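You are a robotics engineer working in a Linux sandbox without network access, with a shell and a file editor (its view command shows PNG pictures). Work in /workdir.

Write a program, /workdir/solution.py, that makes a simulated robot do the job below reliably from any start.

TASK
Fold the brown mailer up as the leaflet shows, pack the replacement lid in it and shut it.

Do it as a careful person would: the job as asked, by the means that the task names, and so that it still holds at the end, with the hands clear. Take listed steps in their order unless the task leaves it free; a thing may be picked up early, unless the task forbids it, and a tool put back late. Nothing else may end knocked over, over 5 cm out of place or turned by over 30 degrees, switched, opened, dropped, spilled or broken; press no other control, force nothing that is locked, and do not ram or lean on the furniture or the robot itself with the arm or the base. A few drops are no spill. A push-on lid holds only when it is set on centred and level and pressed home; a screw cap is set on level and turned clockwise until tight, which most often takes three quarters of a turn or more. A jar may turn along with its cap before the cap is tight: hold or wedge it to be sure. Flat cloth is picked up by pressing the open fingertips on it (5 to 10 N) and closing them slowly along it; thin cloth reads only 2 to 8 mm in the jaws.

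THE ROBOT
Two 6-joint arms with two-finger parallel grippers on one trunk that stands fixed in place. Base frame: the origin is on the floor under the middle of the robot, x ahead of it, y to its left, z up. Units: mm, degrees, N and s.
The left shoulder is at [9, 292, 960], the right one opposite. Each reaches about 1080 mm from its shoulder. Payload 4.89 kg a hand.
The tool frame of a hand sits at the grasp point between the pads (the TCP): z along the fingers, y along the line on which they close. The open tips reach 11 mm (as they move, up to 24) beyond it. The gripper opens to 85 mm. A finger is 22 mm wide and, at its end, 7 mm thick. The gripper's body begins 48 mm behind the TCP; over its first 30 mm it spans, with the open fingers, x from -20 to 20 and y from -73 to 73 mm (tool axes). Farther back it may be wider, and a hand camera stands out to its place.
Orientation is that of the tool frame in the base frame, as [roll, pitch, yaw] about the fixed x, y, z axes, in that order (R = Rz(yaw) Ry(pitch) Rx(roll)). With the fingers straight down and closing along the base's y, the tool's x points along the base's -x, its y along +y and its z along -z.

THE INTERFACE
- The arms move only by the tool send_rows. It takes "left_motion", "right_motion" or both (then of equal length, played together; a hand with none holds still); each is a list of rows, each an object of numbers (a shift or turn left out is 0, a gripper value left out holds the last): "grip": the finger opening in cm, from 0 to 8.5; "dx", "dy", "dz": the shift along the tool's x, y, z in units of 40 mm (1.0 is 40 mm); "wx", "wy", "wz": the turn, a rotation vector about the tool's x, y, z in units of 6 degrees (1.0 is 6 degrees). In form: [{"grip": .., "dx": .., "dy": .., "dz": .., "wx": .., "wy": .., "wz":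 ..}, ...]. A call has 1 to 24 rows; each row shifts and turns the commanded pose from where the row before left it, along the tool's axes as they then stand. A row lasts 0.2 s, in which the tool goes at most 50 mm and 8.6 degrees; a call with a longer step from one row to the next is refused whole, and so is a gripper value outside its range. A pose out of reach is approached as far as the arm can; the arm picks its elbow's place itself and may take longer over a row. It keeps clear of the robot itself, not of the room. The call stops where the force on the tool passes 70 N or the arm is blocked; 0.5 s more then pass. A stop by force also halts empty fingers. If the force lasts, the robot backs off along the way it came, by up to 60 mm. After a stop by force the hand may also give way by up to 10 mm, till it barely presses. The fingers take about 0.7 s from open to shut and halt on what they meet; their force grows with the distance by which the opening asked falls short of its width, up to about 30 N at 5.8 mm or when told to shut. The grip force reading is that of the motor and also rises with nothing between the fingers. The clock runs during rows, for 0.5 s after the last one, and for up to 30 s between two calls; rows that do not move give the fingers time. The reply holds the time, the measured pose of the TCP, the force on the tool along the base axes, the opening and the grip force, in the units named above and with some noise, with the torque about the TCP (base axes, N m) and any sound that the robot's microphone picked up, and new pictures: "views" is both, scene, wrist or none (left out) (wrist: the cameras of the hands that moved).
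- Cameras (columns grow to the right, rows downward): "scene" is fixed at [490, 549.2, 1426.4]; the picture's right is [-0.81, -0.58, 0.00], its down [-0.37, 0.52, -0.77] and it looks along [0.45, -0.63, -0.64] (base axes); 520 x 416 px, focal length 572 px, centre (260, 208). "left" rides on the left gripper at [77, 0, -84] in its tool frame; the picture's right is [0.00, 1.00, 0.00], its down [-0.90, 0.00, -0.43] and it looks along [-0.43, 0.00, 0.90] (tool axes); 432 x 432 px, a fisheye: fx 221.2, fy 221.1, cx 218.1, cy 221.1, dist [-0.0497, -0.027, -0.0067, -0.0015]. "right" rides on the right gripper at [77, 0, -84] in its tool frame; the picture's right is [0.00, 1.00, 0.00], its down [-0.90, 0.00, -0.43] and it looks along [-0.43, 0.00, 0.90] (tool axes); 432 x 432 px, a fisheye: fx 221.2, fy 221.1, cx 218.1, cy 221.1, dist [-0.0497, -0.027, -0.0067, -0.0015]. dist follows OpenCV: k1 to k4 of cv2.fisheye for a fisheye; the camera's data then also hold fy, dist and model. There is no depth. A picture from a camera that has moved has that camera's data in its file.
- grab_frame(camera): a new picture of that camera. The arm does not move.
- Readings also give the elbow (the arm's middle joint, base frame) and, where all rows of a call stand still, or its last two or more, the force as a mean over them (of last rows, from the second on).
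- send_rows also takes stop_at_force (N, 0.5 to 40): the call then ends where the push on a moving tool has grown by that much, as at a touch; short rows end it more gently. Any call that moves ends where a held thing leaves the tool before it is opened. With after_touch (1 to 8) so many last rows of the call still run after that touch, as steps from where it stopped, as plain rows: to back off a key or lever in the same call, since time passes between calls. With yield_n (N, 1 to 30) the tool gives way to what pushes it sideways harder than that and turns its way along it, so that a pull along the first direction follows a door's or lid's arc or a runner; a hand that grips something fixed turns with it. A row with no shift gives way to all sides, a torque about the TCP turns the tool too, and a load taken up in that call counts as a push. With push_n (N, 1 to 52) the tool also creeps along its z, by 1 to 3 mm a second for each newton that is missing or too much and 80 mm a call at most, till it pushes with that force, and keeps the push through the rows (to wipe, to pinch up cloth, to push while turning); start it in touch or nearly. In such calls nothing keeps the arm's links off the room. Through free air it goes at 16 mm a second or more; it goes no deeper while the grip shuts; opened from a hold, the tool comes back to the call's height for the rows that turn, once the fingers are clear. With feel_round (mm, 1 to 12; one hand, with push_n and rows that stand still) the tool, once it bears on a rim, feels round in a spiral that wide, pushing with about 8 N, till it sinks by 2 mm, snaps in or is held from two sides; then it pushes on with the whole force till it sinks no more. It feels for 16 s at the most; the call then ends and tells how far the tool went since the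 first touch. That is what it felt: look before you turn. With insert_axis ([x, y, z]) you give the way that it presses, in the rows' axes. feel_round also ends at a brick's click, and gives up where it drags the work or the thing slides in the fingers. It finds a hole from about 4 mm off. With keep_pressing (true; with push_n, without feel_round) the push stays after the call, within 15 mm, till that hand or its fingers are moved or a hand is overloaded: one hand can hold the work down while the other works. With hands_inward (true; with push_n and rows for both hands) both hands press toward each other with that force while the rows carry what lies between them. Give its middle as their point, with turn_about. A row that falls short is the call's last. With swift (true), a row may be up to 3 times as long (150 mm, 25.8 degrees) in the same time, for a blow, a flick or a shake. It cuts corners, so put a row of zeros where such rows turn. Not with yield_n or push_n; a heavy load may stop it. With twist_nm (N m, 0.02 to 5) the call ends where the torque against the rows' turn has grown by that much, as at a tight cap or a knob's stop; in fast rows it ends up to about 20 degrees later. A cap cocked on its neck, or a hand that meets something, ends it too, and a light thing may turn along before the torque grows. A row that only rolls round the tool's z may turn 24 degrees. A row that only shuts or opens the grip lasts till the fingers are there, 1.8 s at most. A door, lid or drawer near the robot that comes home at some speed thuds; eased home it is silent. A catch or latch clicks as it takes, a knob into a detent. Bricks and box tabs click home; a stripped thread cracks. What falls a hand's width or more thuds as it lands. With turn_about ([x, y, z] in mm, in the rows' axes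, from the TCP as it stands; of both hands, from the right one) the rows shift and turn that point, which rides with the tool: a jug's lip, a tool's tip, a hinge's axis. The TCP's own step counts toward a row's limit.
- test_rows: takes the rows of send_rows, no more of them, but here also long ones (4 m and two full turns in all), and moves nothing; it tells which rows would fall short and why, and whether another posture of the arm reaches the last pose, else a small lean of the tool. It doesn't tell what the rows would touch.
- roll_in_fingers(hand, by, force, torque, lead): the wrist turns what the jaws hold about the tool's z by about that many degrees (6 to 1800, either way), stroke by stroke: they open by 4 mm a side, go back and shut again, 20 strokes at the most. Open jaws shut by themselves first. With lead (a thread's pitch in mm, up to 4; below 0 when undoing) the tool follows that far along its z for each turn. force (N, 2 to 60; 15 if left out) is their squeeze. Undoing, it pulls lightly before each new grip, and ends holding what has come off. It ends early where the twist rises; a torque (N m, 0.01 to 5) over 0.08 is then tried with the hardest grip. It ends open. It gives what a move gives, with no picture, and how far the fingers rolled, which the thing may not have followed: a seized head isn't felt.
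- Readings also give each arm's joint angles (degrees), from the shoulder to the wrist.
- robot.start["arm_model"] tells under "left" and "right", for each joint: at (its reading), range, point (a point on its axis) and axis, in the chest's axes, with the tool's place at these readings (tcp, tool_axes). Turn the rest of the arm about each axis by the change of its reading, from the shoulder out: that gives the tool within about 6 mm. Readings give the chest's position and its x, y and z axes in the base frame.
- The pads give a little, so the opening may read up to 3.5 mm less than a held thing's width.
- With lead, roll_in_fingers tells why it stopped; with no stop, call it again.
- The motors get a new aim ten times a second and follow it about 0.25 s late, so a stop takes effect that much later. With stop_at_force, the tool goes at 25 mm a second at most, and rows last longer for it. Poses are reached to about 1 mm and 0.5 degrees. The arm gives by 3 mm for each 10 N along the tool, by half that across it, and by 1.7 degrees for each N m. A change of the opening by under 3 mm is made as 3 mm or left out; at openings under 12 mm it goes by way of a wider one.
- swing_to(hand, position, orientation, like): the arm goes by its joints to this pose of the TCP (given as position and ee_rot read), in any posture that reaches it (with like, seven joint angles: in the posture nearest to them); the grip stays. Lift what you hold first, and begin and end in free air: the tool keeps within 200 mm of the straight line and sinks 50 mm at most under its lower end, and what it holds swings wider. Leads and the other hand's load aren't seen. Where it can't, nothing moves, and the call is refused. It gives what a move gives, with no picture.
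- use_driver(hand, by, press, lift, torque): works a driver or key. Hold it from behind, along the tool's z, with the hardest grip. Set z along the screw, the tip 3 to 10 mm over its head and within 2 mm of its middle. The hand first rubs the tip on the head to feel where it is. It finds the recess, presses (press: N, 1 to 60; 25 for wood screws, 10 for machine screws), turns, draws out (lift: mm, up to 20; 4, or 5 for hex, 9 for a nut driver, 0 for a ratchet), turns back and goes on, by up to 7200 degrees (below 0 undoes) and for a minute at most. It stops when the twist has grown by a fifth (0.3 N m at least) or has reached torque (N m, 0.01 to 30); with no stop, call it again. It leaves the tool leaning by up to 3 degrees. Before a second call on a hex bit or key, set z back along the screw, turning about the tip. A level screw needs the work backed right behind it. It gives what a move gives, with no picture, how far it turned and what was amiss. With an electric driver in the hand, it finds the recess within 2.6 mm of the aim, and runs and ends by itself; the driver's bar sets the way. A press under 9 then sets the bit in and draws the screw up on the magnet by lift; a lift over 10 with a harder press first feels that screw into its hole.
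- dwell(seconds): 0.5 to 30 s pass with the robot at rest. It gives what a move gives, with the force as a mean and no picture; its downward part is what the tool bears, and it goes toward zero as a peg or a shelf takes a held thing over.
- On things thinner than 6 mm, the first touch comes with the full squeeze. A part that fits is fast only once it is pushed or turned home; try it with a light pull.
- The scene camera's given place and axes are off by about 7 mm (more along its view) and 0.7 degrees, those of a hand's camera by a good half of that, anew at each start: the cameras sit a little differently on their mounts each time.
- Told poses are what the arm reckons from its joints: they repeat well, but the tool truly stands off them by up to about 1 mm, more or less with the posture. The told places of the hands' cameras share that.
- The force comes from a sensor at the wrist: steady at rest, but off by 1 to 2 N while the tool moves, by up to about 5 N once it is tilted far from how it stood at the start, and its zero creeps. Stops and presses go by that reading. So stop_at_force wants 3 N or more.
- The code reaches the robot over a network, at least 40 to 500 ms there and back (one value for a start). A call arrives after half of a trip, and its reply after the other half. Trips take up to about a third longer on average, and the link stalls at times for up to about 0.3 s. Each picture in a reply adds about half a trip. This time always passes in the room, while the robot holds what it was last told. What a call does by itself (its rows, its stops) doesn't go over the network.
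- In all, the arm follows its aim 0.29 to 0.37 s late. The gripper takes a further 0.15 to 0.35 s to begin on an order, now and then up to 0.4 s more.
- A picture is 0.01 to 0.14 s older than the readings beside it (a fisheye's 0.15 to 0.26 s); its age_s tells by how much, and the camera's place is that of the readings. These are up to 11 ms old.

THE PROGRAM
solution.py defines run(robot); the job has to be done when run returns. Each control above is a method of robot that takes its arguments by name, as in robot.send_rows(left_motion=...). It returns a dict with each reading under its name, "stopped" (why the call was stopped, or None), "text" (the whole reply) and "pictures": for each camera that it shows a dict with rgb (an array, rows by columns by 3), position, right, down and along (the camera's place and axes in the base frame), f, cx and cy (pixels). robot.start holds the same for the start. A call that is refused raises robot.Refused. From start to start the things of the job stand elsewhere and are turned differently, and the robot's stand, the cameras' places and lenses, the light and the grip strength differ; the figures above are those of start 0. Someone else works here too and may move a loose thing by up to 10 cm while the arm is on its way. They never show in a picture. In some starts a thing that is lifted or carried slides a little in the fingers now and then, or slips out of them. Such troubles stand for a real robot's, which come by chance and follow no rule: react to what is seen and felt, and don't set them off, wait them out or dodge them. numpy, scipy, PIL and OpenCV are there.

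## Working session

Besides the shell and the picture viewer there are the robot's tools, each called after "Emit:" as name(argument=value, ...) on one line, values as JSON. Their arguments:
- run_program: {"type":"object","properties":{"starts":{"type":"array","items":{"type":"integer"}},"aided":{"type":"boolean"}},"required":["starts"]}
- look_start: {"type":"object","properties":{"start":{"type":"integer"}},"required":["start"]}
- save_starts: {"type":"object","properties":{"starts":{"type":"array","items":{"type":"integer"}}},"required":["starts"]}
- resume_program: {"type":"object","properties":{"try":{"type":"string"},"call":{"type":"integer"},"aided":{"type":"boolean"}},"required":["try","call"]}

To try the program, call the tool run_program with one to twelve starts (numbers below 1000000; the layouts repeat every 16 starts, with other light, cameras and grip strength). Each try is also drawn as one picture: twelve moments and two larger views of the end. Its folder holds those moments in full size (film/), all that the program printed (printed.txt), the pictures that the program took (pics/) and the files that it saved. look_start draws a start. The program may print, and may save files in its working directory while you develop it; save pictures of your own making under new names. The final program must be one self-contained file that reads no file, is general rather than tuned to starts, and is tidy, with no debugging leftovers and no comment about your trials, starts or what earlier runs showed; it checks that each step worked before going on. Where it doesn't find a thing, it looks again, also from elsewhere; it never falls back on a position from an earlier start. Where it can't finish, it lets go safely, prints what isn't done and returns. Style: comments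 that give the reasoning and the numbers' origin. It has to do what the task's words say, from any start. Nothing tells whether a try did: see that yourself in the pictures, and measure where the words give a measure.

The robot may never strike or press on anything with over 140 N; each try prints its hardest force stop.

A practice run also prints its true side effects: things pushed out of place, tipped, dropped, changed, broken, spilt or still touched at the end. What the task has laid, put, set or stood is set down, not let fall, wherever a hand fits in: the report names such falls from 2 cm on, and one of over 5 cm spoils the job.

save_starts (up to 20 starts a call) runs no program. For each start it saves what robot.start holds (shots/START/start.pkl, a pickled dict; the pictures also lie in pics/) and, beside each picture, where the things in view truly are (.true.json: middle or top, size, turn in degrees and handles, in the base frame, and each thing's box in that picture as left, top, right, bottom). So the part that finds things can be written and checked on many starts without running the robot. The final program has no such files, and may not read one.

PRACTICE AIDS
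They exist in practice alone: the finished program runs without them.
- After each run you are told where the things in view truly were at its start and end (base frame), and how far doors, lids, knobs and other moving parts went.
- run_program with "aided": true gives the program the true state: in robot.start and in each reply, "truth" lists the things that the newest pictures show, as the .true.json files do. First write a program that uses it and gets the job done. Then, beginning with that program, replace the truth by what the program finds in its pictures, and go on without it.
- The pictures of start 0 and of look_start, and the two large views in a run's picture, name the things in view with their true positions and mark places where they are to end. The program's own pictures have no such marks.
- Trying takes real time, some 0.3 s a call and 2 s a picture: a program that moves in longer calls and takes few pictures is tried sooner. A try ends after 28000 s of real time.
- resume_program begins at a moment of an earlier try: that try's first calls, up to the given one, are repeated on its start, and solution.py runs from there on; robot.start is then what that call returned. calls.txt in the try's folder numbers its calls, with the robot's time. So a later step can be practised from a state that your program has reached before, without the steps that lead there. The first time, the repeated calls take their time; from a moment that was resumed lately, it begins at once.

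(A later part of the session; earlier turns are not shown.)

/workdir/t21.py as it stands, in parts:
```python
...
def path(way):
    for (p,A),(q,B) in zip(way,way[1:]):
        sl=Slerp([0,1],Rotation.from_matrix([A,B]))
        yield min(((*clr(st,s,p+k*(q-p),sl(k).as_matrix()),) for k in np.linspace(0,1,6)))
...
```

View /workdir/runs/122_start304/film.png

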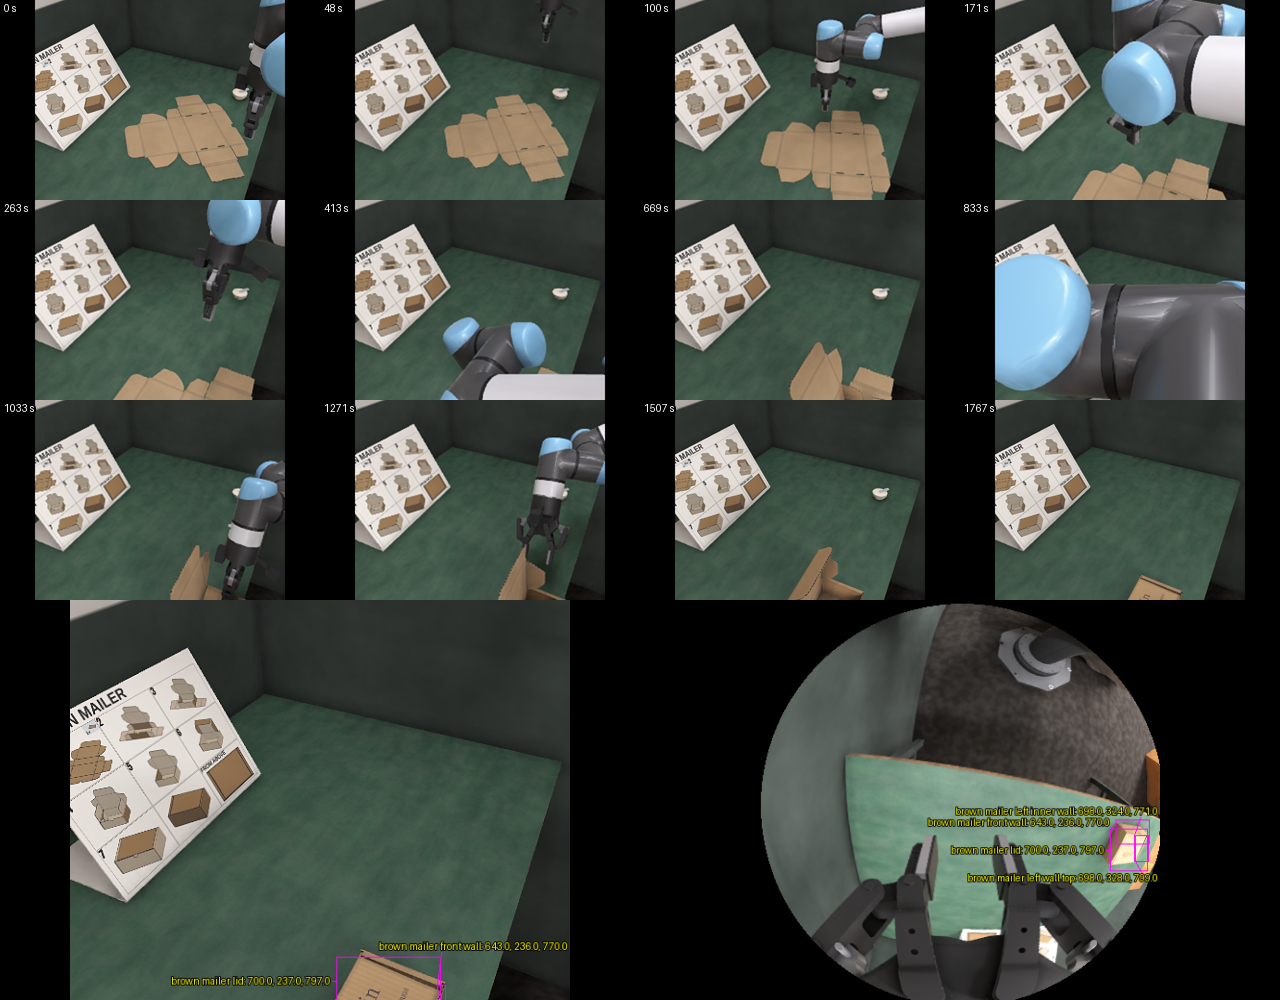

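```bash
cd /workdir && ls runs/122_start304/pics | grep png | tail -22; cat > endsheet.py <<'E'
import sys,glob,os
from PIL import Image,ImageDraw
run=sys.argv[1]; ds=sorted(glob.glob(f'runs/{run}_start*'))
for part in range(0,len(ds),4):
    sub=ds[part:part+4]; W=300
    im=Image.new('RGB',(W*5,W*len(sub)))
    for r,d in enumerate(sub):
        ps=sorted(glob.glob(d+'/pics/*.png'),key=lambda p:int(os.path.basename(p).split('_')[0]))
        for c,k in enumerate((-9,-8,-3,-2,-1)):
            p=Image.open(ps[k]).convert('RGB'); w,h=p.size
            p=p.crop((w//2-110,h//2-190,w//2+110,h//2+30)).resize((W,W),Image.LANCZOS)
            ImageDraw.Draw(p).text((4,4),d[-3:]+' '+os.path.basename(ps[k]),fill=(255,255,0))
            im.paste(p,(c*W,r*W))
    im.save(f'my/end_{run}_{part//4}.png')
E
python endsheet.py 122
```

```text
736_left.png
748_right.png
784_left.png
787_left.png
792_scene.png
793_left.png
794_right.png
801_right.png
804_right.png
807_right.png
813_right.png
825_left.png
828_left.png
833_left.png
836_left.png
845_left.png
858_left.png
861_left.png
870_left.png
907_left.png
910_left.png
913_left.png
```

View /workdir/my/end_122_0.png

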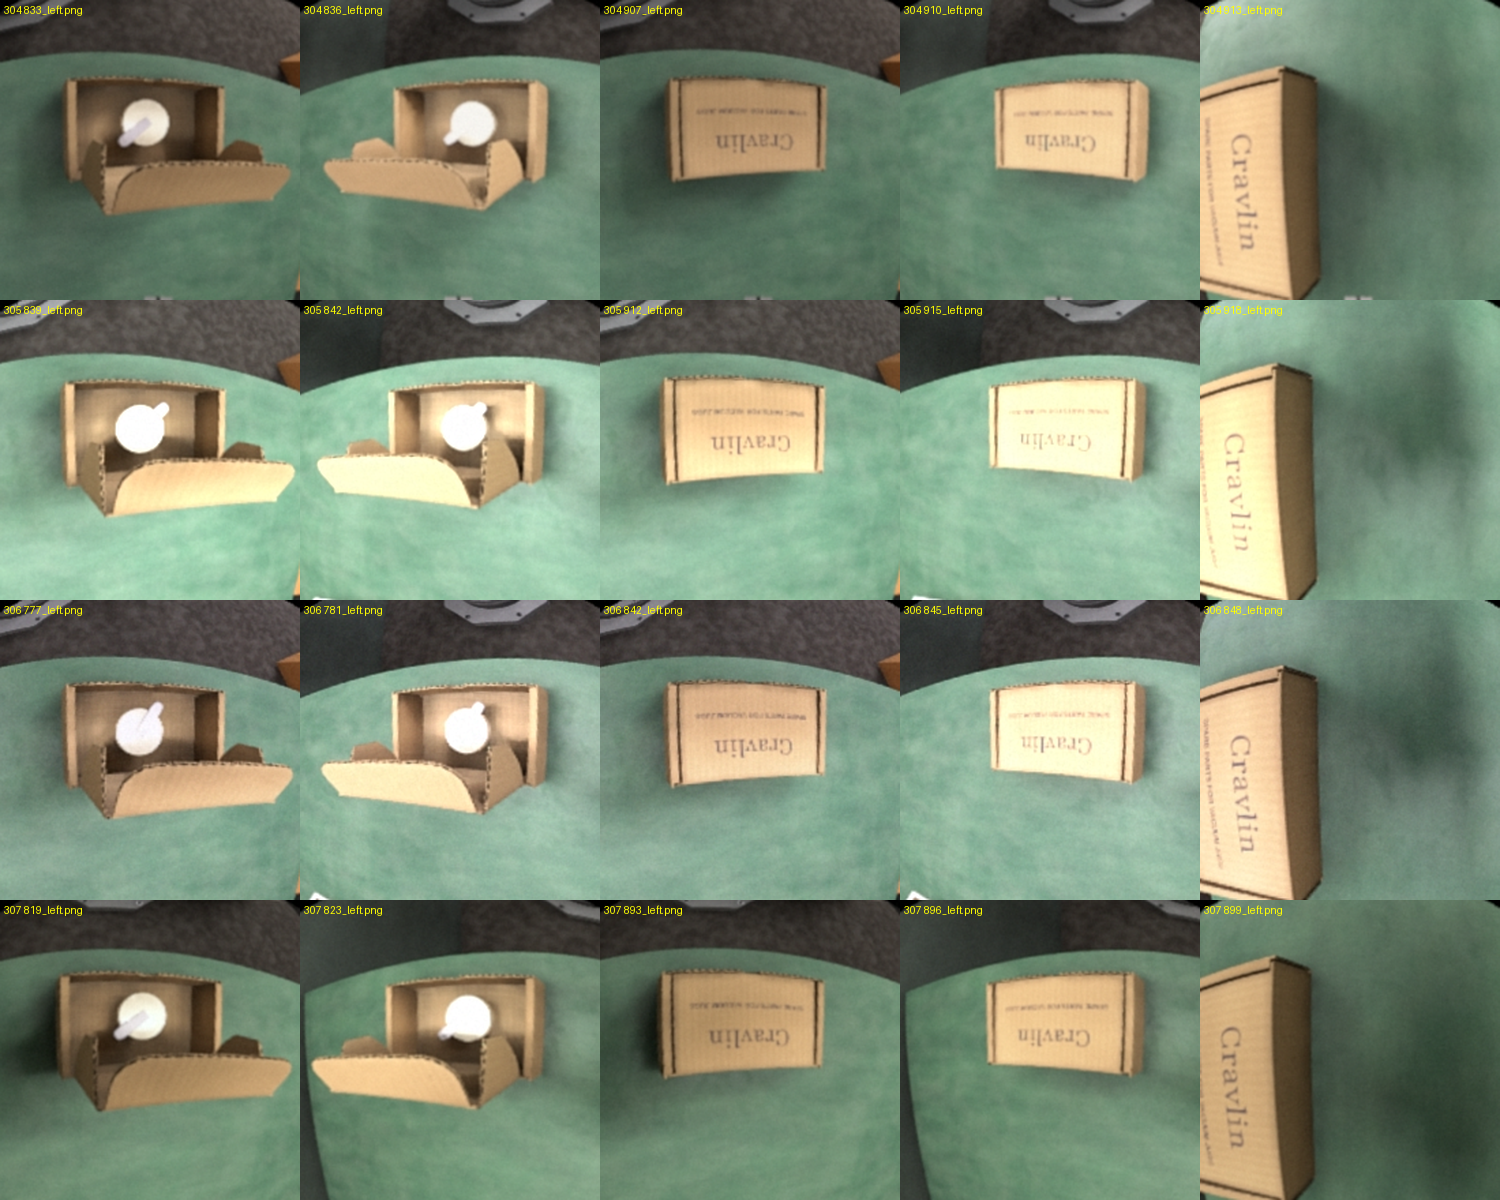

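View /workdir/my/end_122_1.png

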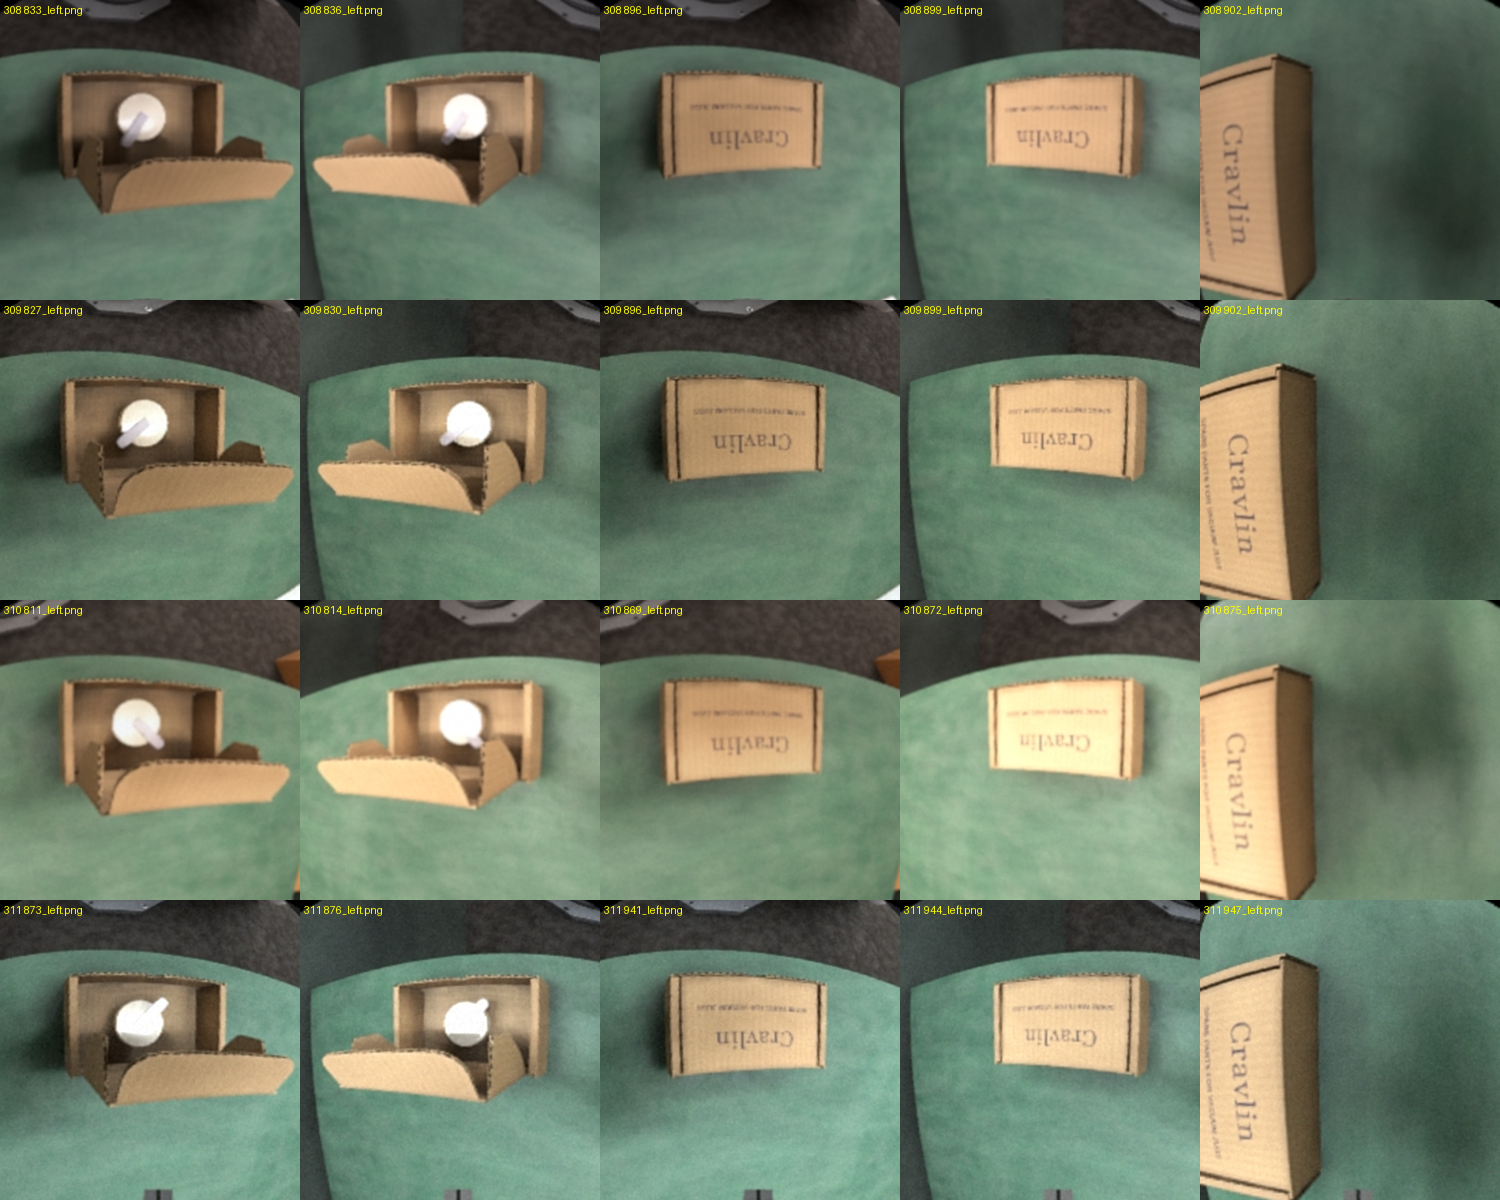

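Emit:
run_program(starts=[312,313,314,315,316,317,318,319], aided=false)

```text
start 312: the program ran to its end; ended at 1691 s after 869 calls; force stops 0; side effects: none; picture: runs/123_start312/film.png
truly, at the start (base frame, mm): brown mailer middle [469.0, 646.0, 741.0], turned -37.0 degrees; replacement lid middle [594.0, 353.0, 756.0], turned 47.0 degrees; brown mailer inside top [471.0, 649.0, 743.0], turned -37.0 degrees; brown mailer right outer wall middle [566.0, 572.0, 741.0], turned to -0.0 degrees (shut 90.0, open 0.0); brown mailer right wall top middle [592.0, 553.0, 741.0], turned to 0.0 degrees (shut 90.0, open 0.0); brown mailer right front ear middle [510.0, 510.0, 741.0], turned to -0.0 degrees (shut 90.0, open 0.0); brown mailer right inner wall middle [618.0, 534.0, 741.0], turned to 0.0 degrees (shut 90.0, open 0.0); brown mailer right back ear middle [611.0, 644.0, 741.0], turned to 0.0 degrees (shut 90.0, open 0.0); brown mailer front wall middle [417.0, 578.0, 741.0], turned to 0.0 degrees (shut 90.0, open 0.0); brown mailer back wall middle [520.0, 715.0, 741.0], turned to -0.0 degrees (shut 90.0, open 0.0); brown mailer right lid wing middle [654.0, 720.0, 741.0], turned to 0.0 degrees (shut 90.0, open 0.0); brown mailer lid middle [571.0, 781.0, 741.0], turned to -0.0 degrees (shut 90.0, open 0.0); brown mailer left outer wall middle [371.0, 720.0, 741.0], turned to -0.0 degrees (shut 90.0, open 0.0); brown mailer left front ear middle [326.0, 648.0, 741.0], turned to -0.0 degrees (shut 90.0, open 0.0); brown mailer left back ear middle [428.0, 783.0, 741.0], turned to 0.0 degrees (shut 90.0, open 0.0); brown mailer left wall top middle [345.0, 739.0, 741.0], turned to 0.0 degrees (shut 90.0, open 0.0)
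truly, at the end (base frame, mm): brown mailer left wall top middle [547.0, 437.0, 799.0], turned to 92.2 degrees (shut 90.0, open 0.0); brown mailer left outer wall middle [544.0, 439.0, 771.0], turned to 89.5 degrees (shut 90.0, open 0.0); brown mailer left inner wall middle [550.0, 434.0, 771.0], turned to 87.1 degrees (shut 90.0, open 0.0); brown mailer lid middle [612.0, 374.0, 797.0], turned to 91.5 degrees (shut 90.0, open 0.0); brown mailer back wall middle [650.0, 413.0, 771.0], turned to 90.9 degrees (shut 90.0, open 0.0); leaflet middle [790.0, 833.0, 873.0], turned -63.0 degrees; brown mailer front wall middle [572.0, 333.0, 770.0], turned to 89.5 degrees (shut 90.0, open 0.0); brown mailer right wall top middle [676.0, 310.0, 800.0], turned to 90.0 degrees (shut 90.0, open 0.0); brown mailer right inner wall middle [673.0, 313.0, 771.0], turned to 89.3 degrees (shut 90.0, open 0.0); brown mailer right outer wall middle [678.0, 308.0, 771.0], turned to 89.5 degrees (shut 90.0, open 0.0)
truly, parts that move: brown mailer right outer wall turns from 90 (shut) to 0 (open) degrees: -0 at the start, -0 to 90.4 on the way, 89.5 at the end; brown mailer right wall top turns from 90 (shut) to 0 (open) degrees: 0 at the start, 0 to 99.5 on the way, 90 at the end; brown mailer right front ear turns from 90 (shut) to 0 (open) degrees: -0 at the start, -44 to 151.5 on the way, 89.5 at the end; brown mailer right inner wall turns from 90 (shut) to 0 (open) degrees: 0 at the start, 0 to 109 on the way, 89.3 at the end; brown mailer right back ear turns from 90 (shut) to 0 (open) degrees: 0 at the start, -50.1 to 150 on the way, 89.5 at the end; brown mailer front wall turns from 90 (shut) to 0 (open) degrees: 0 at the start, -1.1 to 150.8 on the way, 89.5 at the end;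 brown mailer back wall turns from 90 (shut) to 0 (open) degrees: -0 at the start, -0 to 152.4 on the way, 90.9 at the end; brown mailer right lid wing turns from 90 (shut) to 0 (open) degrees: 0 at the start, 0 to 159.4 on the way, 94.9 at the end

start 313: the program ran to its end; ended at 1640 s after 824 calls; force stops 0; side effects: none; picture: runs/123_start313/film.png
truly, at the start (base frame, mm): brown mailer middle [456.0, 560.0, 741.0], turned -55.0 degrees; replacement lid middle [681.0, 388.0, 756.0], turned -156.0 degrees; brown mailer inside top [459.0, 562.0, 743.0], turned -55.0 degrees; brown mailer left inner wall middle [349.0, 713.0, 741.0], turned to 0.0 degrees (shut 90.0, open 0.0); brown mailer left wall top middle [367.0, 687.0, 741.0], turned to 0.0 degrees (shut 90.0, open 0.0); brown mailer left outer wall middle [386.0, 661.0, 741.0], turned to -0.0 degrees (shut 90.0, open 0.0); brown mailer left back ear middle [459.0, 702.0, 741.0], turned to 0.0 degrees (shut 90.0, open 0.0); brown mailer left front ear middle [321.0, 606.0, 741.0], turned to -0.0 degrees (shut 90.0, open 0.0); brown mailer left lid wing middle [537.0, 742.0, 741.0], turned to 0.0 degrees (shut 90.0, open 0.0); brown mailer back wall middle [526.0, 609.0, 741.0], turned to -0.0 degrees (shut 90.0, open 0.0); brown mailer front wall middle [386.0, 511.0, 741.0], turned to 0.0 degrees (shut 90.0, open 0.0)
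truly, at the end (base frame, mm): brown mailer left wall top middle [545.0, 446.0, 799.0], turned to 93.2 degrees (shut 90.0, open 0.0); brown mailer left outer wall middle [543.0, 448.0, 771.0], turned to 89.5 degrees (shut 90.0, open 0.0); brown mailer left lid wing middle [553.0, 439.0, 776.0], turned to 96.8 degrees (shut 90.0, open 0.0); brown mailer left inner wall middle [548.0, 443.0, 771.0], turned to 86.1 degrees (shut 90.0, open 0.0); brown mailer lid middle [608.0, 382.0, 797.0], turned to 91.5 degrees (shut 90.0, open 0.0); brown mailer back wall middle [648.0, 420.0, 771.0], turned to 90.9 degrees (shut 90.0, open 0.0); brown mailer front wall middle [567.0, 342.0, 770.0], turned to 89.5 degrees (shut 90.0, open 0.0); brown mailer right wall top middle [671.0, 317.0, 799.0], turned to 90.5 degrees (shut 90.0, open 0.0); brown mailer right lid wing middle [664.0, 324.0, 776.0], turned to 94.5 degrees (shut 90.0, open 0.0); brown mailer right inner wall middle [668.0, 319.0, 771.0], turned to 88.8 degrees (shut 90.0, open 0.0); brown mailer right outer wall middle [673.0, 314.0, 771.0], turned to 89.5 degrees (shut 90.0, open 0.0)
truly, parts that move: brown mailer left inner wall turns from 90 (shut) to 0 (open) degrees: 0 at the start, 0 to 109.6 on the way, 86.1 at the end; brown mailer left wall top turns from 90 (shut) to 0 (open) degrees: 0 at the start, -0.1 to 99.5 on the way, 93.2 at the end; brown mailer left outer wall turns from 90 (shut) to 0 (open) degrees: -0 at the start, -0 to 90.5 on the way, 89.5 at the end; brown mailer left back ear turns from 90 (shut) to 0 (open) degrees: 0 at the start, -43.2 to 155 on the way, 89.5 at the end; brown mailer left front ear turns from 90 (shut) to 0 (open) degrees: -0 at the start, -52.5 to 149.9 on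 the way, 89.5 at the end; brown mailer left lid wing turns from 90 (shut) to 0 (open) degrees: 0 at the start, 0 to 162.4 on the way, 96.8 at the end; brown mailer back wall turns from 90 (shut) to 0 (open) degrees: -0 at the start, -0 to 150.5 on the way, 90.9 at the end; brown mailer front wall turns from 90 (shut) to 0 (open) degrees: 0 at the start, 0 to 153.1 on the way, 89.5 at the end

start 314: the program ran to its end; ended at 2012 s after 842 calls; force stops 0; side effects: none; picture: runs/123_start314/film.png
truly, at the start (base frame, mm): brown mailer middle [732.0, -92.0, 741.0], turned -67.0 degrees; replacement lid middle [686.0, -339.0, 756.0], turned 31.0 degrees; brown mailer inside top [735.0, -91.0, 743.0], turned -67.0 degrees; brown mailer left inner wall middle [659.0, 80.0, 741.0], turned to 0.0 degrees (shut 90.0, open 0.0); brown mailer left front ear middle [610.0, -19.0, 741.0], turned to -0.0 degrees (shut 90.0, open 0.0); brown mailer left wall top middle [672.0, 50.0, 741.0], turned to 0.0 degrees (shut 90.0, open 0.0); brown mailer left outer wall middle [684.0, 20.0, 741.0], turned to -0.0 degrees (shut 90.0, open 0.0); brown mailer left back ear middle [765.0, 46.0, 741.0], turned to 0.0 degrees (shut 90.0, open 0.0); brown mailer front wall middle [653.0, -125.0, 741.0], turned to 0.0 degrees (shut 90.0, open 0.0); brown mailer right front ear middle [699.0, -231.0, 741.0], turned to -0.0 degrees (shut 90.0, open 0.0); brown mailer left lid wing middle [849.0, 69.0, 741.0], turned to 0.0 degrees (shut 90.0, open 0.0); brown mailer back wall middle [811.0, -59.0, 741.0], turned to -0.0 degrees (shut 90.0, open 0.0); brown mailer right inner wall middle [804.0, -265.0, 741.0], turned to 0.0 degrees (shut 90.0, open 0.0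); brown mailer right wall top middle [792.0, -235.0, 741.0], turned to 0.0 degrees (shut 90.0, open 0.0); brown mailer right outer wall middle [779.0, -205.0, 741.0], turned to -0.0 degrees (shut 90.0, open 0.0)
truly, at the end (base frame, mm): brown mailer left wall top middle [697.0, 338.0, 799.0], turned to 93.1 degrees (shut 90.0, open 0.0); brown mailer left outer wall middle [697.0, 342.0, 771.0], turned to 89.5 degrees (shut 90.0, open 0.0); brown mailer left inner wall middle [697.0, 334.0, 771.0], turned to 86.2 degrees (shut 90.0, open 0.0); brown mailer lid middle [699.0, 248.0, 797.0], turned to 91.5 degrees (shut 90.0, open 0.0); brown mailer front wall middle [641.0, 247.0, 770.0], turned to 89.4 degrees (shut 90.0, open 0.0); brown mailer tuck flap middle [644.0, 247.0, 769.0], turned to 88.1 degrees (shut 90.0, open 0.0)
truly, parts that move: brown mailer left inner wall turns from 90 (shut) to 0 (open) degrees: 0 at the start, 0 to 100.4 on the way, 86.2 at the end; brown mailer left front ear turns from 90 (shut) to 0 (open) degrees: -0 at the start, -28 to 143 on the way, 89.5 at the end; brown mailer left wall top turns from 90 (shut) to 0 (open) degrees: 0 at the start, -0.1 to 99.5 on the way, 93.1 at the end; brown mailer left outer wall turns from 90 (shut) to 0 (open) degrees: -0 at the start, -0 to 90.4 on the way, 89.5 at the end; brown mailer left back ear turns from 90 (shut) to 0 (open) degrees: 0 at the start, -45.9 to 150.7 on the way, 89.5 at the end; brown mailer front wall turns from 90 (shut) to 0 (open) degrees: 0 at the start, 0 to 147 on the way, 89.4 at the end; brown mailer right front ear turns from 90 (shut) to 0 (open) degrees: -0 at the start, -28 to 152.5 on the way, 89.5 at the end; brown mailer left lid wing turns from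 90 (shut) to 0 (open) degrees: 0 at the start, 0 to 158.7 on the way, 93.5 at the end

start 315: the program ran to its end; ended at 1877 s after 798 calls; force stops 0; side effects: none; picture: runs/123_start315/film.png
truly, at the start (base frame, mm): brown mailer middle [751.0, -46.0, 741.0], turned -63.0 degrees; replacement lid middle [854.0, -381.0, 756.0], turned 141.0 degrees; brown mailer inside top [754.0, -45.0, 743.0], turned -63.0 degrees; brown mailer left front ear middle [624.0, 18.0, 741.0], turned to -0.0 degrees (shut 90.0, open 0.0); brown mailer left inner wall middle [666.0, 120.0, 741.0], turned to 0.0 degrees (shut 90.0, open 0.0); brown mailer left wall top middle [681.0, 92.0, 741.0], turned to 0.0 degrees (shut 90.0, open 0.0); brown mailer left outer wall middle [695.0, 63.0, 741.0], turned to -0.0 degrees (shut 90.0, open 0.0); brown mailer front wall middle [675.0, -85.0, 741.0], turned to 0.0 degrees (shut 90.0, open 0.0); brown mailer left back ear middle [774.0, 94.0, 741.0], turned to 0.0 degrees (shut 90.0, open 0.0); brown mailer back wall middle [827.0, -8.0, 741.0], turned to -0.0 degrees (shut 90.0, open 0.0); brown mailer left lid wing middle [856.0, 123.0, 741.0], turned to 0.0 degrees (shut 90.0, open 0.0); brown mailer right front ear middle [728.0, -187.0, 741.0], turned to -0.0 degrees (shut 90.0, open 0.0)
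truly, at the end (base frame, mm): brown mailer left wall top middle [694.0, 339.0, 799.0], turned to 93.3 degrees (shut 90.0, open 0.0); brown mailer left outer wall middle [694.0, 343.0, 771.0], turned to 89.5 degrees (shut 90.0, open 0.0); brown mailer left inner wall middle [695.0, 336.0, 771.0], turned to 86.0 degrees (shut 90.0, open 0.0); brown mailer lid middle [696.0, 249.0, 797.0], turned to 91.5 degrees (shut 90.0, open 0.0); brown mailer front wall middle [638.0, 249.0, 770.0], turned to 89.5 degrees (shut 90.0, open 0.0)
truly, parts that move: brown mailer left front ear turns from 90 (shut) to 0 (open) degrees: -0 at the start, -46.4 to 153 on the way, 89.5 at the end; brown mailer left inner wall turns from 90 (shut) to 0 (open) degrees: 0 at the start, 0 to 100.1 on the way, 86 at the end; brown mailer left wall top turns from 90 (shut) to 0 (open) degrees: 0 at the start, -0.1 to 99.5 on the way, 93.3 at the end; brown mailer left outer wall turns from 90 (shut) to 0 (open) degrees: -0 at the start, -0 to 90.4 on the way, 89.5 at the end; brown mailer front wall turns from 90 (shut) to 0 (open) degrees: 0 at the start, 0 to 151.2 on the way, 89.5 at the end; brown mailer left back ear turns from 90 (shut) to 0 (open) degrees: 0 at the start, -50.5 to 153.1 on the way, 89.5 at the end; brown mailer back wall turns from 90 (shut) to 0 (open) degrees: -0 at the start, -0 to 152.4 on the way, 90.9 at the end; brown mailer left lid wing turns from 90 (shut) to 0 (open) degrees: 0 at the start, 0 to 162.3 on the way, 96.7 at the end

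start 316: the program ran to its end; ended at 1592 s after 819 calls; force stops 0; side effects: none; picture: runs/123_start316/film.png
truly, at the start (base frame, mm): brown mailer middle [721.0, 32.0, 741.0], turned -110.0 degrees; replacement lid middle [779.0, -241.0, 756.0], turned 162.0 degrees; brown mailer inside top [725.0, 30.0, 743.0], turned -110.0 degrees; brown mailer left front ear middle [681.0, 168.0, 741.0], turned to -0.0 degrees (shut 90.0, open 0.0); brown mailer front wall middle [641.0, 61.0, 741.0], turned to 0.0 degrees (shut 90.0, open 0.0); brown mailer right inner wall middle [657.0, -144.0, 741.0], turned to 0.0 degrees (shut 90.0, open 0.0); brown mailer left outer wall middle [763.0, 147.0, 741.0], turned to -0.0 degrees (shut 90.0, open 0.0); brown mailer left wall top middle [774.0, 177.0, 741.0], turned to 0.0 degrees (shut 90.0, open 0.0); brown mailer right front ear middle [603.0, -48.0, 741.0], turned to -0.0 degrees (shut 90.0, open 0.0); brown mailer left inner wall middle [784.0, 207.0, 741.0], turned to 0.0 degrees (shut 90.0, open 0.0); brown mailer right wall top middle [668.0, -114.0, 741.0], turned to 0.0 degrees (shut 90.0, open 0.0); brown mailer right outer wall middle [679.0, -84.0, 741.0], turned to -0.0 degrees (shut 90.0, open 0.0); brown mailer left back ear middle [839.0, 111.0, 741.0], turned to 0.0 degrees (shut 90.0, open 0.0); brown mailer right back ear middle [761.0, -105.0, 741.0], turned to 0.0 degrees (shut 90.0, open 0.0)
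truly, at the end (base frame, mm): brown mailer left wall top middle [696.0, 336.0, 799.0], turned to 93.2 degrees (shut 90.0, open 0.0); brown mailer left outer wall middle [696.0, 340.0, 771.0], turned to 89.5 degrees (shut 90.0, open 0.0); brown mailer left inner wall middle [696.0, 332.0, 771.0], turned to 86.1 degrees (shut 90.0, open 0.0); brown mailer left lid wing middle [696.0, 327.0, 776.0], turned to 93.6 degrees (shut 90.0, open 0.0); brown mailer lid middle [697.0, 246.0, 797.0], turned to 91.5 degrees (shut 90.0, open 0.0); brown mailer front wall middle [640.0, 245.0, 770.0], turned to 89.5 degrees (shut 90.0, open 0.0); brown mailer tuck flap middle [643.0, 245.0, 769.0], turned to 88.0 degrees (shut 90.0, open 0.0)
truly, parts that move: brown mailer left front ear turns from 90 (shut) to 0 (open) degrees: -0 at the start, -27.9 to 148.6 on the way, 89.5 at the end; brown mailer front wall turns from 90 (shut) to 0 (open) degrees: 0 at the start, 0 to 146.9 on the way, 89.5 at the end; brown mailer right inner wall turns from 90 (shut) to 0 (open) degrees: 0 at the start, 0 to 109.4 on the way, 88.8 at the end; brown mailer left outer wall turns from 90 (shut) to 0 (open) degrees: -0 at the start, -0 to 90.4 on the way, 89.5 at the end; brown mailer left wall top turns from 90 (shut) to 0 (open) degrees: 0 at the start, 0 to 99.2 on the way, 93.2 at the end; brown mailer right front ear turns from 90 (shut) to 0 (open) degrees: -0 at the start, -27.9 to 148.5 on the way, 89.5 at the end; brown mailer left inner wall turns from 90 (shut) to 0 (open) degrees: 0 at the start, 0 to 108.8 on the way, 86.1 at the end; brown mailer right wall top turns from 90 (shut) to 0 (open) degrees: 0 at the start, 0 to 97.8 on the way, 90.5 at the end

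start 317: the program ran to its end; ended at 1807 s after 838 calls; force stops 0; side effects: none; picture: runs/123_start317/film.png
truly, at the start (base frame, mm): brown mailer middle [536.0, 573.0, 741.0], turned -68.0 degrees; replacement lid middle [761.0, 360.0, 756.0], turned -129.0 degrees; brown mailer inside top [540.0, 574.0, 743.0], turned -68.0 degrees; brown mailer front wall middle [457.0, 541.0, 741.0], turned to 0.0 degrees (shut 90.0, open 0.0); brown mailer right front ear middle [501.0, 435.0, 741.0], turned to -0.0 degrees (shut 90.0, open 0.0); brown mailer right outer wall middle [582.0, 459.0, 741.0], turned to -0.0 degrees (shut 90.0, open 0.0); brown mailer left front ear middle [415.0, 647.0, 741.0], turned to -0.0 degrees (shut 90.0, open 0.0); brown mailer right wall top middle [594.0, 429.0, 741.0], turned to 0.0 degrees (shut 90.0, open 0.0); brown mailer left outer wall middle [490.0, 686.0, 741.0], turned to -0.0 degrees (shut 90.0, open 0.0); brown mailer right inner wall middle [606.0, 399.0, 741.0], turned to 0.0 degrees (shut 90.0, open 0.0); brown mailer back wall middle [616.0, 605.0, 741.0], turned to -0.0 degrees (shut 90.0, open 0.0); brown mailer right back ear middle [657.0, 498.0, 741.0], turned to 0.0 degrees (shut 90.0, open 0.0); brown mailer left wall top middle [478.0, 716.0, 741.0], turned to 0.0 degrees (shut 90.0, open 0.0); brown mailer left back ear middle [571.0, 711.0, 741.0], turned to 0.0 degrees (shut 90.0, open 0.0); brown mailer left inner wall middle [466.0, 746.0, 741.0], turned to 0.0 degrees (shut 90.0, open 0.0); brown mailer lid middle [693.0, 636.0, 741.0], turned to -0.0 degrees (shut 90.0, open 0.0)
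truly, at the end (base frame, mm): brown mailer left wall top middle [538.0, 445.0, 799.0], turned to 92.5 degrees (shut 90.0, open 0.0); brown mailer left outer wall middle [536.0, 447.0, 771.0], turned to 89.5 degrees (shut 90.0, open 0.0); brown mailer left inner wall middle [541.0, 442.0, 771.0], turned to 86.8 degrees (shut 90.0, open 0.0); brown mailer lid middle [605.0, 384.0, 797.0], turned to 91.5 degrees (shut 90.0, open 0.0); brown mailer back wall middle [643.0, 425.0, 771.0], turned to 90.9 degrees (shut 90.0, open 0.0); brown mailer front wall middle [566.0, 342.0, 770.0], turned to 89.5 degrees (shut 90.0, open 0.0); brown mailer right wall top middle [671.0, 322.0, 799.0], turned to 91.0 degrees (shut 90.0, open 0.0); brown mailer right inner wall middle [668.0, 325.0, 771.0], turned to 88.3 degrees (shut 90.0, open 0.0); brown mailer right outer wall middle [673.0, 320.0, 771.0], turned to 89.5 degrees (shut 90.0, open 0.0)
truly, parts that move: brown mailer front wall turns from 90 (shut) to 0 (open) degrees: 0 at the start, 0 to 147 on the way, 89.5 at the end; brown mailer right front ear turns from 90 (shut) to 0 (open) degrees: -0 at the start, -28.1 to 152.3 on the way, 89.5 at the end; brown mailer right outer wall turns from 90 (shut) to 0 (open) degrees: -0 at the start, -0 to 90.4 on the way, 89.5 at the end; brown mailer left front ear turns from 90 (shut) to 0 (open) degrees: -0 at the start, -28.1 to 146.3 on the way, 89.5 at the end; brown mailer right wall top turns from 90 (shut) to 0 (open) degrees: 0 at the start, 0 to 99.3 on the way, 91 at the end; brown mailer left outer wall turns from 90 (shut) to 0 (open) degrees: -0 at the start, -0 to 90.4 on the way, 89.5 at the end; brown mailer right inner wall turns from 90 (shut) to 0 (open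) degrees: 0 at the start, 0 to 110 on the way, 88.3 at the end; brown mailer back wall turns from 90 (shut) to 0 (open) degrees: -0 at the start, -0 to 151.8 on the way, 90.9 at the end

start 318: the program ran to its end; ended at 1647 s after 840 calls; force stops 0; side effects: none; picture: runs/123_start318/film.png
truly, at the start (base frame, mm): brown mailer middle [506.0, 572.0, 741.0], turned -87.0 degrees; replacement lid middle [593.0, 388.0, 756.0], turned -73.0 degrees; brown mailer inside top [510.0, 572.0, 743.0], turned -87.0 degrees; brown mailer front wall middle [421.0, 567.0, 741.0], turned to 0.0 degrees (shut 90.0, open 0.0); brown mailer right front ear middle [428.0, 453.0, 741.0], turned to -0.0 degrees (shut 90.0, open 0.0); brown mailer right outer wall middle [513.0, 450.0, 741.0], turned to -0.0 degrees (shut 90.0, open 0.0); brown mailer back wall middle [592.0, 577.0, 741.0], turned to -0.0 degrees (shut 90.0, open 0.0); brown mailer right wall top middle [515.0, 417.0, 741.0], turned to 0.0 degrees (shut 90.0, open 0.0); brown mailer left front ear middle [416.0, 682.0, 741.0], turned to -0.0 degrees (shut 90.0, open 0.0); brown mailer left outer wall middle [499.0, 694.0, 741.0], turned to -0.0 degrees (shut 90.0, open 0.0); brown mailer right back ear middle [596.0, 462.0, 741.0], turned to 0.0 degrees (shut 90.0, open 0.0); brown mailer right inner wall middle [516.0, 386.0, 741.0], turned to 0.0 degrees (shut 90.0, open 0.0); brown mailer left wall top middle [498.0, 727.0, 741.0], turned to 0.0 degrees (shut 90.0, open 0.0); brown mailer left back ear middle [584.0, 691.0, 741.0], turned to 0.0 degrees (shut 90.0, open 0.0); brown mailer lid middle [675.0, 581.0, 741.0], turned to -0.0 degrees (shut 90.0, open 0.0); brown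 mailer left inner wall middle [496.0, 758.0, 741.0], turned to 0.0 degrees (shut 90.0, open 0.0)
truly, at the end (base frame, mm): brown mailer left wall top middle [550.0, 434.0, 799.0], turned to 93.3 degrees (shut 90.0, open 0.0); brown mailer left outer wall middle [548.0, 437.0, 771.0], turned to 89.5 degrees (shut 90.0, open 0.0); brown mailer left inner wall middle [553.0, 432.0, 771.0], turned to 86.0 degrees (shut 90.0, open 0.0); brown mailer lid middle [615.0, 371.0, 797.0], turned to 91.5 degrees (shut 90.0, open 0.0); brown mailer back wall middle [654.0, 411.0, 771.0], turned to 90.9 degrees (shut 90.0, open 0.0); brown mailer front wall middle [575.0, 331.0, 770.0], turned to 89.5 degrees (shut 90.0, open 0.0); brown mailer right wall top middle [679.0, 308.0, 800.0], turned to 86.1 degrees (shut 90.0, open 0.0); brown mailer right inner wall middle [676.0, 311.0, 771.0], turned to 93.1 degrees (shut 90.0, open 0.0)
truly, parts that move: brown mailer front wall turns from 90 (shut) to 0 (open) degrees: 0 at the start, 0 to 149.9 on the way, 89.5 at the end; brown mailer right front ear turns from 90 (shut) to 0 (open) degrees: -0 at the start, -40.7 to 147.2 on the way, 89.5 at the end; brown mailer right outer wall turns from 90 (shut) to 0 (open) degrees: -0 at the start, -0 to 90.4 on the way, 89.5 at the end; brown mailer back wall turns from 90 (shut) to 0 (open) degrees: -0 at the start, -0 to 151.5 on the way, 90.9 at the end; brown mailer right wall top turns from 90 (shut) to 0 (open) degrees: 0 at the start, 0 to 99.1 on the way, 86.1 at the end; brown mailer left front ear turns from 90 (shut) to 0 (open) degrees: -0 at the start, -40.7 to 148.3 on the way, 89.5 at the end; brown mailer left outer wall turns from 90 (shut) to 0 (open) degrees: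 -0 at the start, -0 to 90.4 on the way, 89.5 at the end; brown mailer right back ear turns from 90 (shut) to 0 (open) degrees: 0 at the start, -47 to 152.3 on the way, 89.5 at the end

start 319: the program ran to its end; ended at 1772 s after 832 calls; force stops 0; side effects: none; picture: runs/123_start319/film.png
truly, at the start (base frame, mm): brown mailer middle [756.0, -9.0, 741.0], turned -133.0 degrees; replacement lid middle [749.0, -206.0, 756.0], turned 152.0 degrees; brown mailer inside top [759.0, -12.0, 743.0], turned -133.0 degrees; brown mailer right inner wall middle [629.0, -146.0, 741.0], turned to 0.0 degrees (shut 90.0, open 0.0); brown mailer right wall top middle [651.0, -123.0, 741.0], turned to 0.0 degrees (shut 90.0, open 0.0); brown mailer right outer wall middle [673.0, -99.0, 741.0], turned to -0.0 degrees (shut 90.0, open 0.0); brown mailer right back ear middle [740.0, -151.0, 741.0], turned to 0.0 degrees (shut 90.0, open 0.0); brown mailer right front ear middle [616.0, -36.0, 741.0], turned to -0.0 degrees (shut 90.0, open 0.0); brown mailer right lid wing middle [811.0, -201.0, 741.0], turned to 0.0 degrees (shut 90.0, open 0.0); brown mailer front wall middle [694.0, 49.0, 741.0], turned to 0.0 degrees (shut 90.0, open 0.0); brown mailer back wall middle [819.0, -68.0, 741.0], turned to -0.0 degrees (shut 90.0, open 0.0); brown mailer left front ear middle [773.0, 132.0, 741.0], turned to -0.0 degrees (shut 90.0, open 0.0); brown mailer lid middle [880.0, -125.0, 741.0], turned to -0.0 degrees (shut 90.0, open 0.0)
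truly, at the end (base frame, mm): brown mailer left wall top middle [701.0, 346.0, 799.0], turned to 93.4 degrees (shut 90.0, open 0.0); brown mailer left outer wall middle [701.0, 349.0, 771.0], turned to 89.5 degrees (shut 90.0, open 0.0); brown mailer left inner wall middle [701.0, 342.0, 771.0], turned to 85.9 degrees (shut 90.0, open 0.0); brown mailer left lid wing middle [701.0, 335.0, 776.0], turned to 95.9 degrees (shut 90.0, open 0.0); brown mailer front wall middle [643.0, 256.0, 770.0], turned to 89.5 degrees (shut 90.0, open 0.0); brown mailer lid middle [700.0, 255.0, 797.0], turned to 91.5 degrees (shut 90.0, open 0.0)
truly, parts that move: brown mailer right inner wall turns from 90 (shut) to 0 (open) degrees: 0 at the start, 0 to 109.7 on the way, 91.2 at the end; brown mailer right wall top turns from 90 (shut) to 0 (open) degrees: 0 at the start, 0 to 99.4 on the way, 88.1 at the end; brown mailer right outer wall turns from 90 (shut) to 0 (open) degrees: -0 at the start, -0 to 90.4 on the way, 89.5 at the end; brown mailer right back ear turns from 90 (shut) to 0 (open) degrees: 0 at the start, -48.1 to 156.7 on the way, 89.5 at the end; brown mailer right front ear turns from 90 (shut) to 0 (open) degrees: -0 at the start, -49.5 to 149.5 on the way, 89.5 at the end; brown mailer right lid wing turns from 90 (shut) to 0 (open) degrees: 0 at the start, 0 to 162.3 on the way, 96.8 at the end; brown mailer front wall turns from 90 (shut) to 0 (open) degrees: 0 at the start, -0.2 to 152.2 on the way, 89.5 at the end; brown mailer back wall turns from 90 (shut) to 0 (open) degrees: -0 at the start, -0.1 to 151.9 on the way, 90.9 at the end
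```

```bash
cd /workdir && for d in runs/123_start*; do echo "== $d: $(cat $d/printed.txt)"; done; python endsheet.py 123; cp solution.py my/solution_123.py
```

```text
== runs/123_start312: 
== runs/123_start313: 
== runs/123_start314: 
== runs/123_start315: 
== runs/123_start316: 
== runs/123_start317: 
== runs/123_start318: 
== runs/123_start319: 
```

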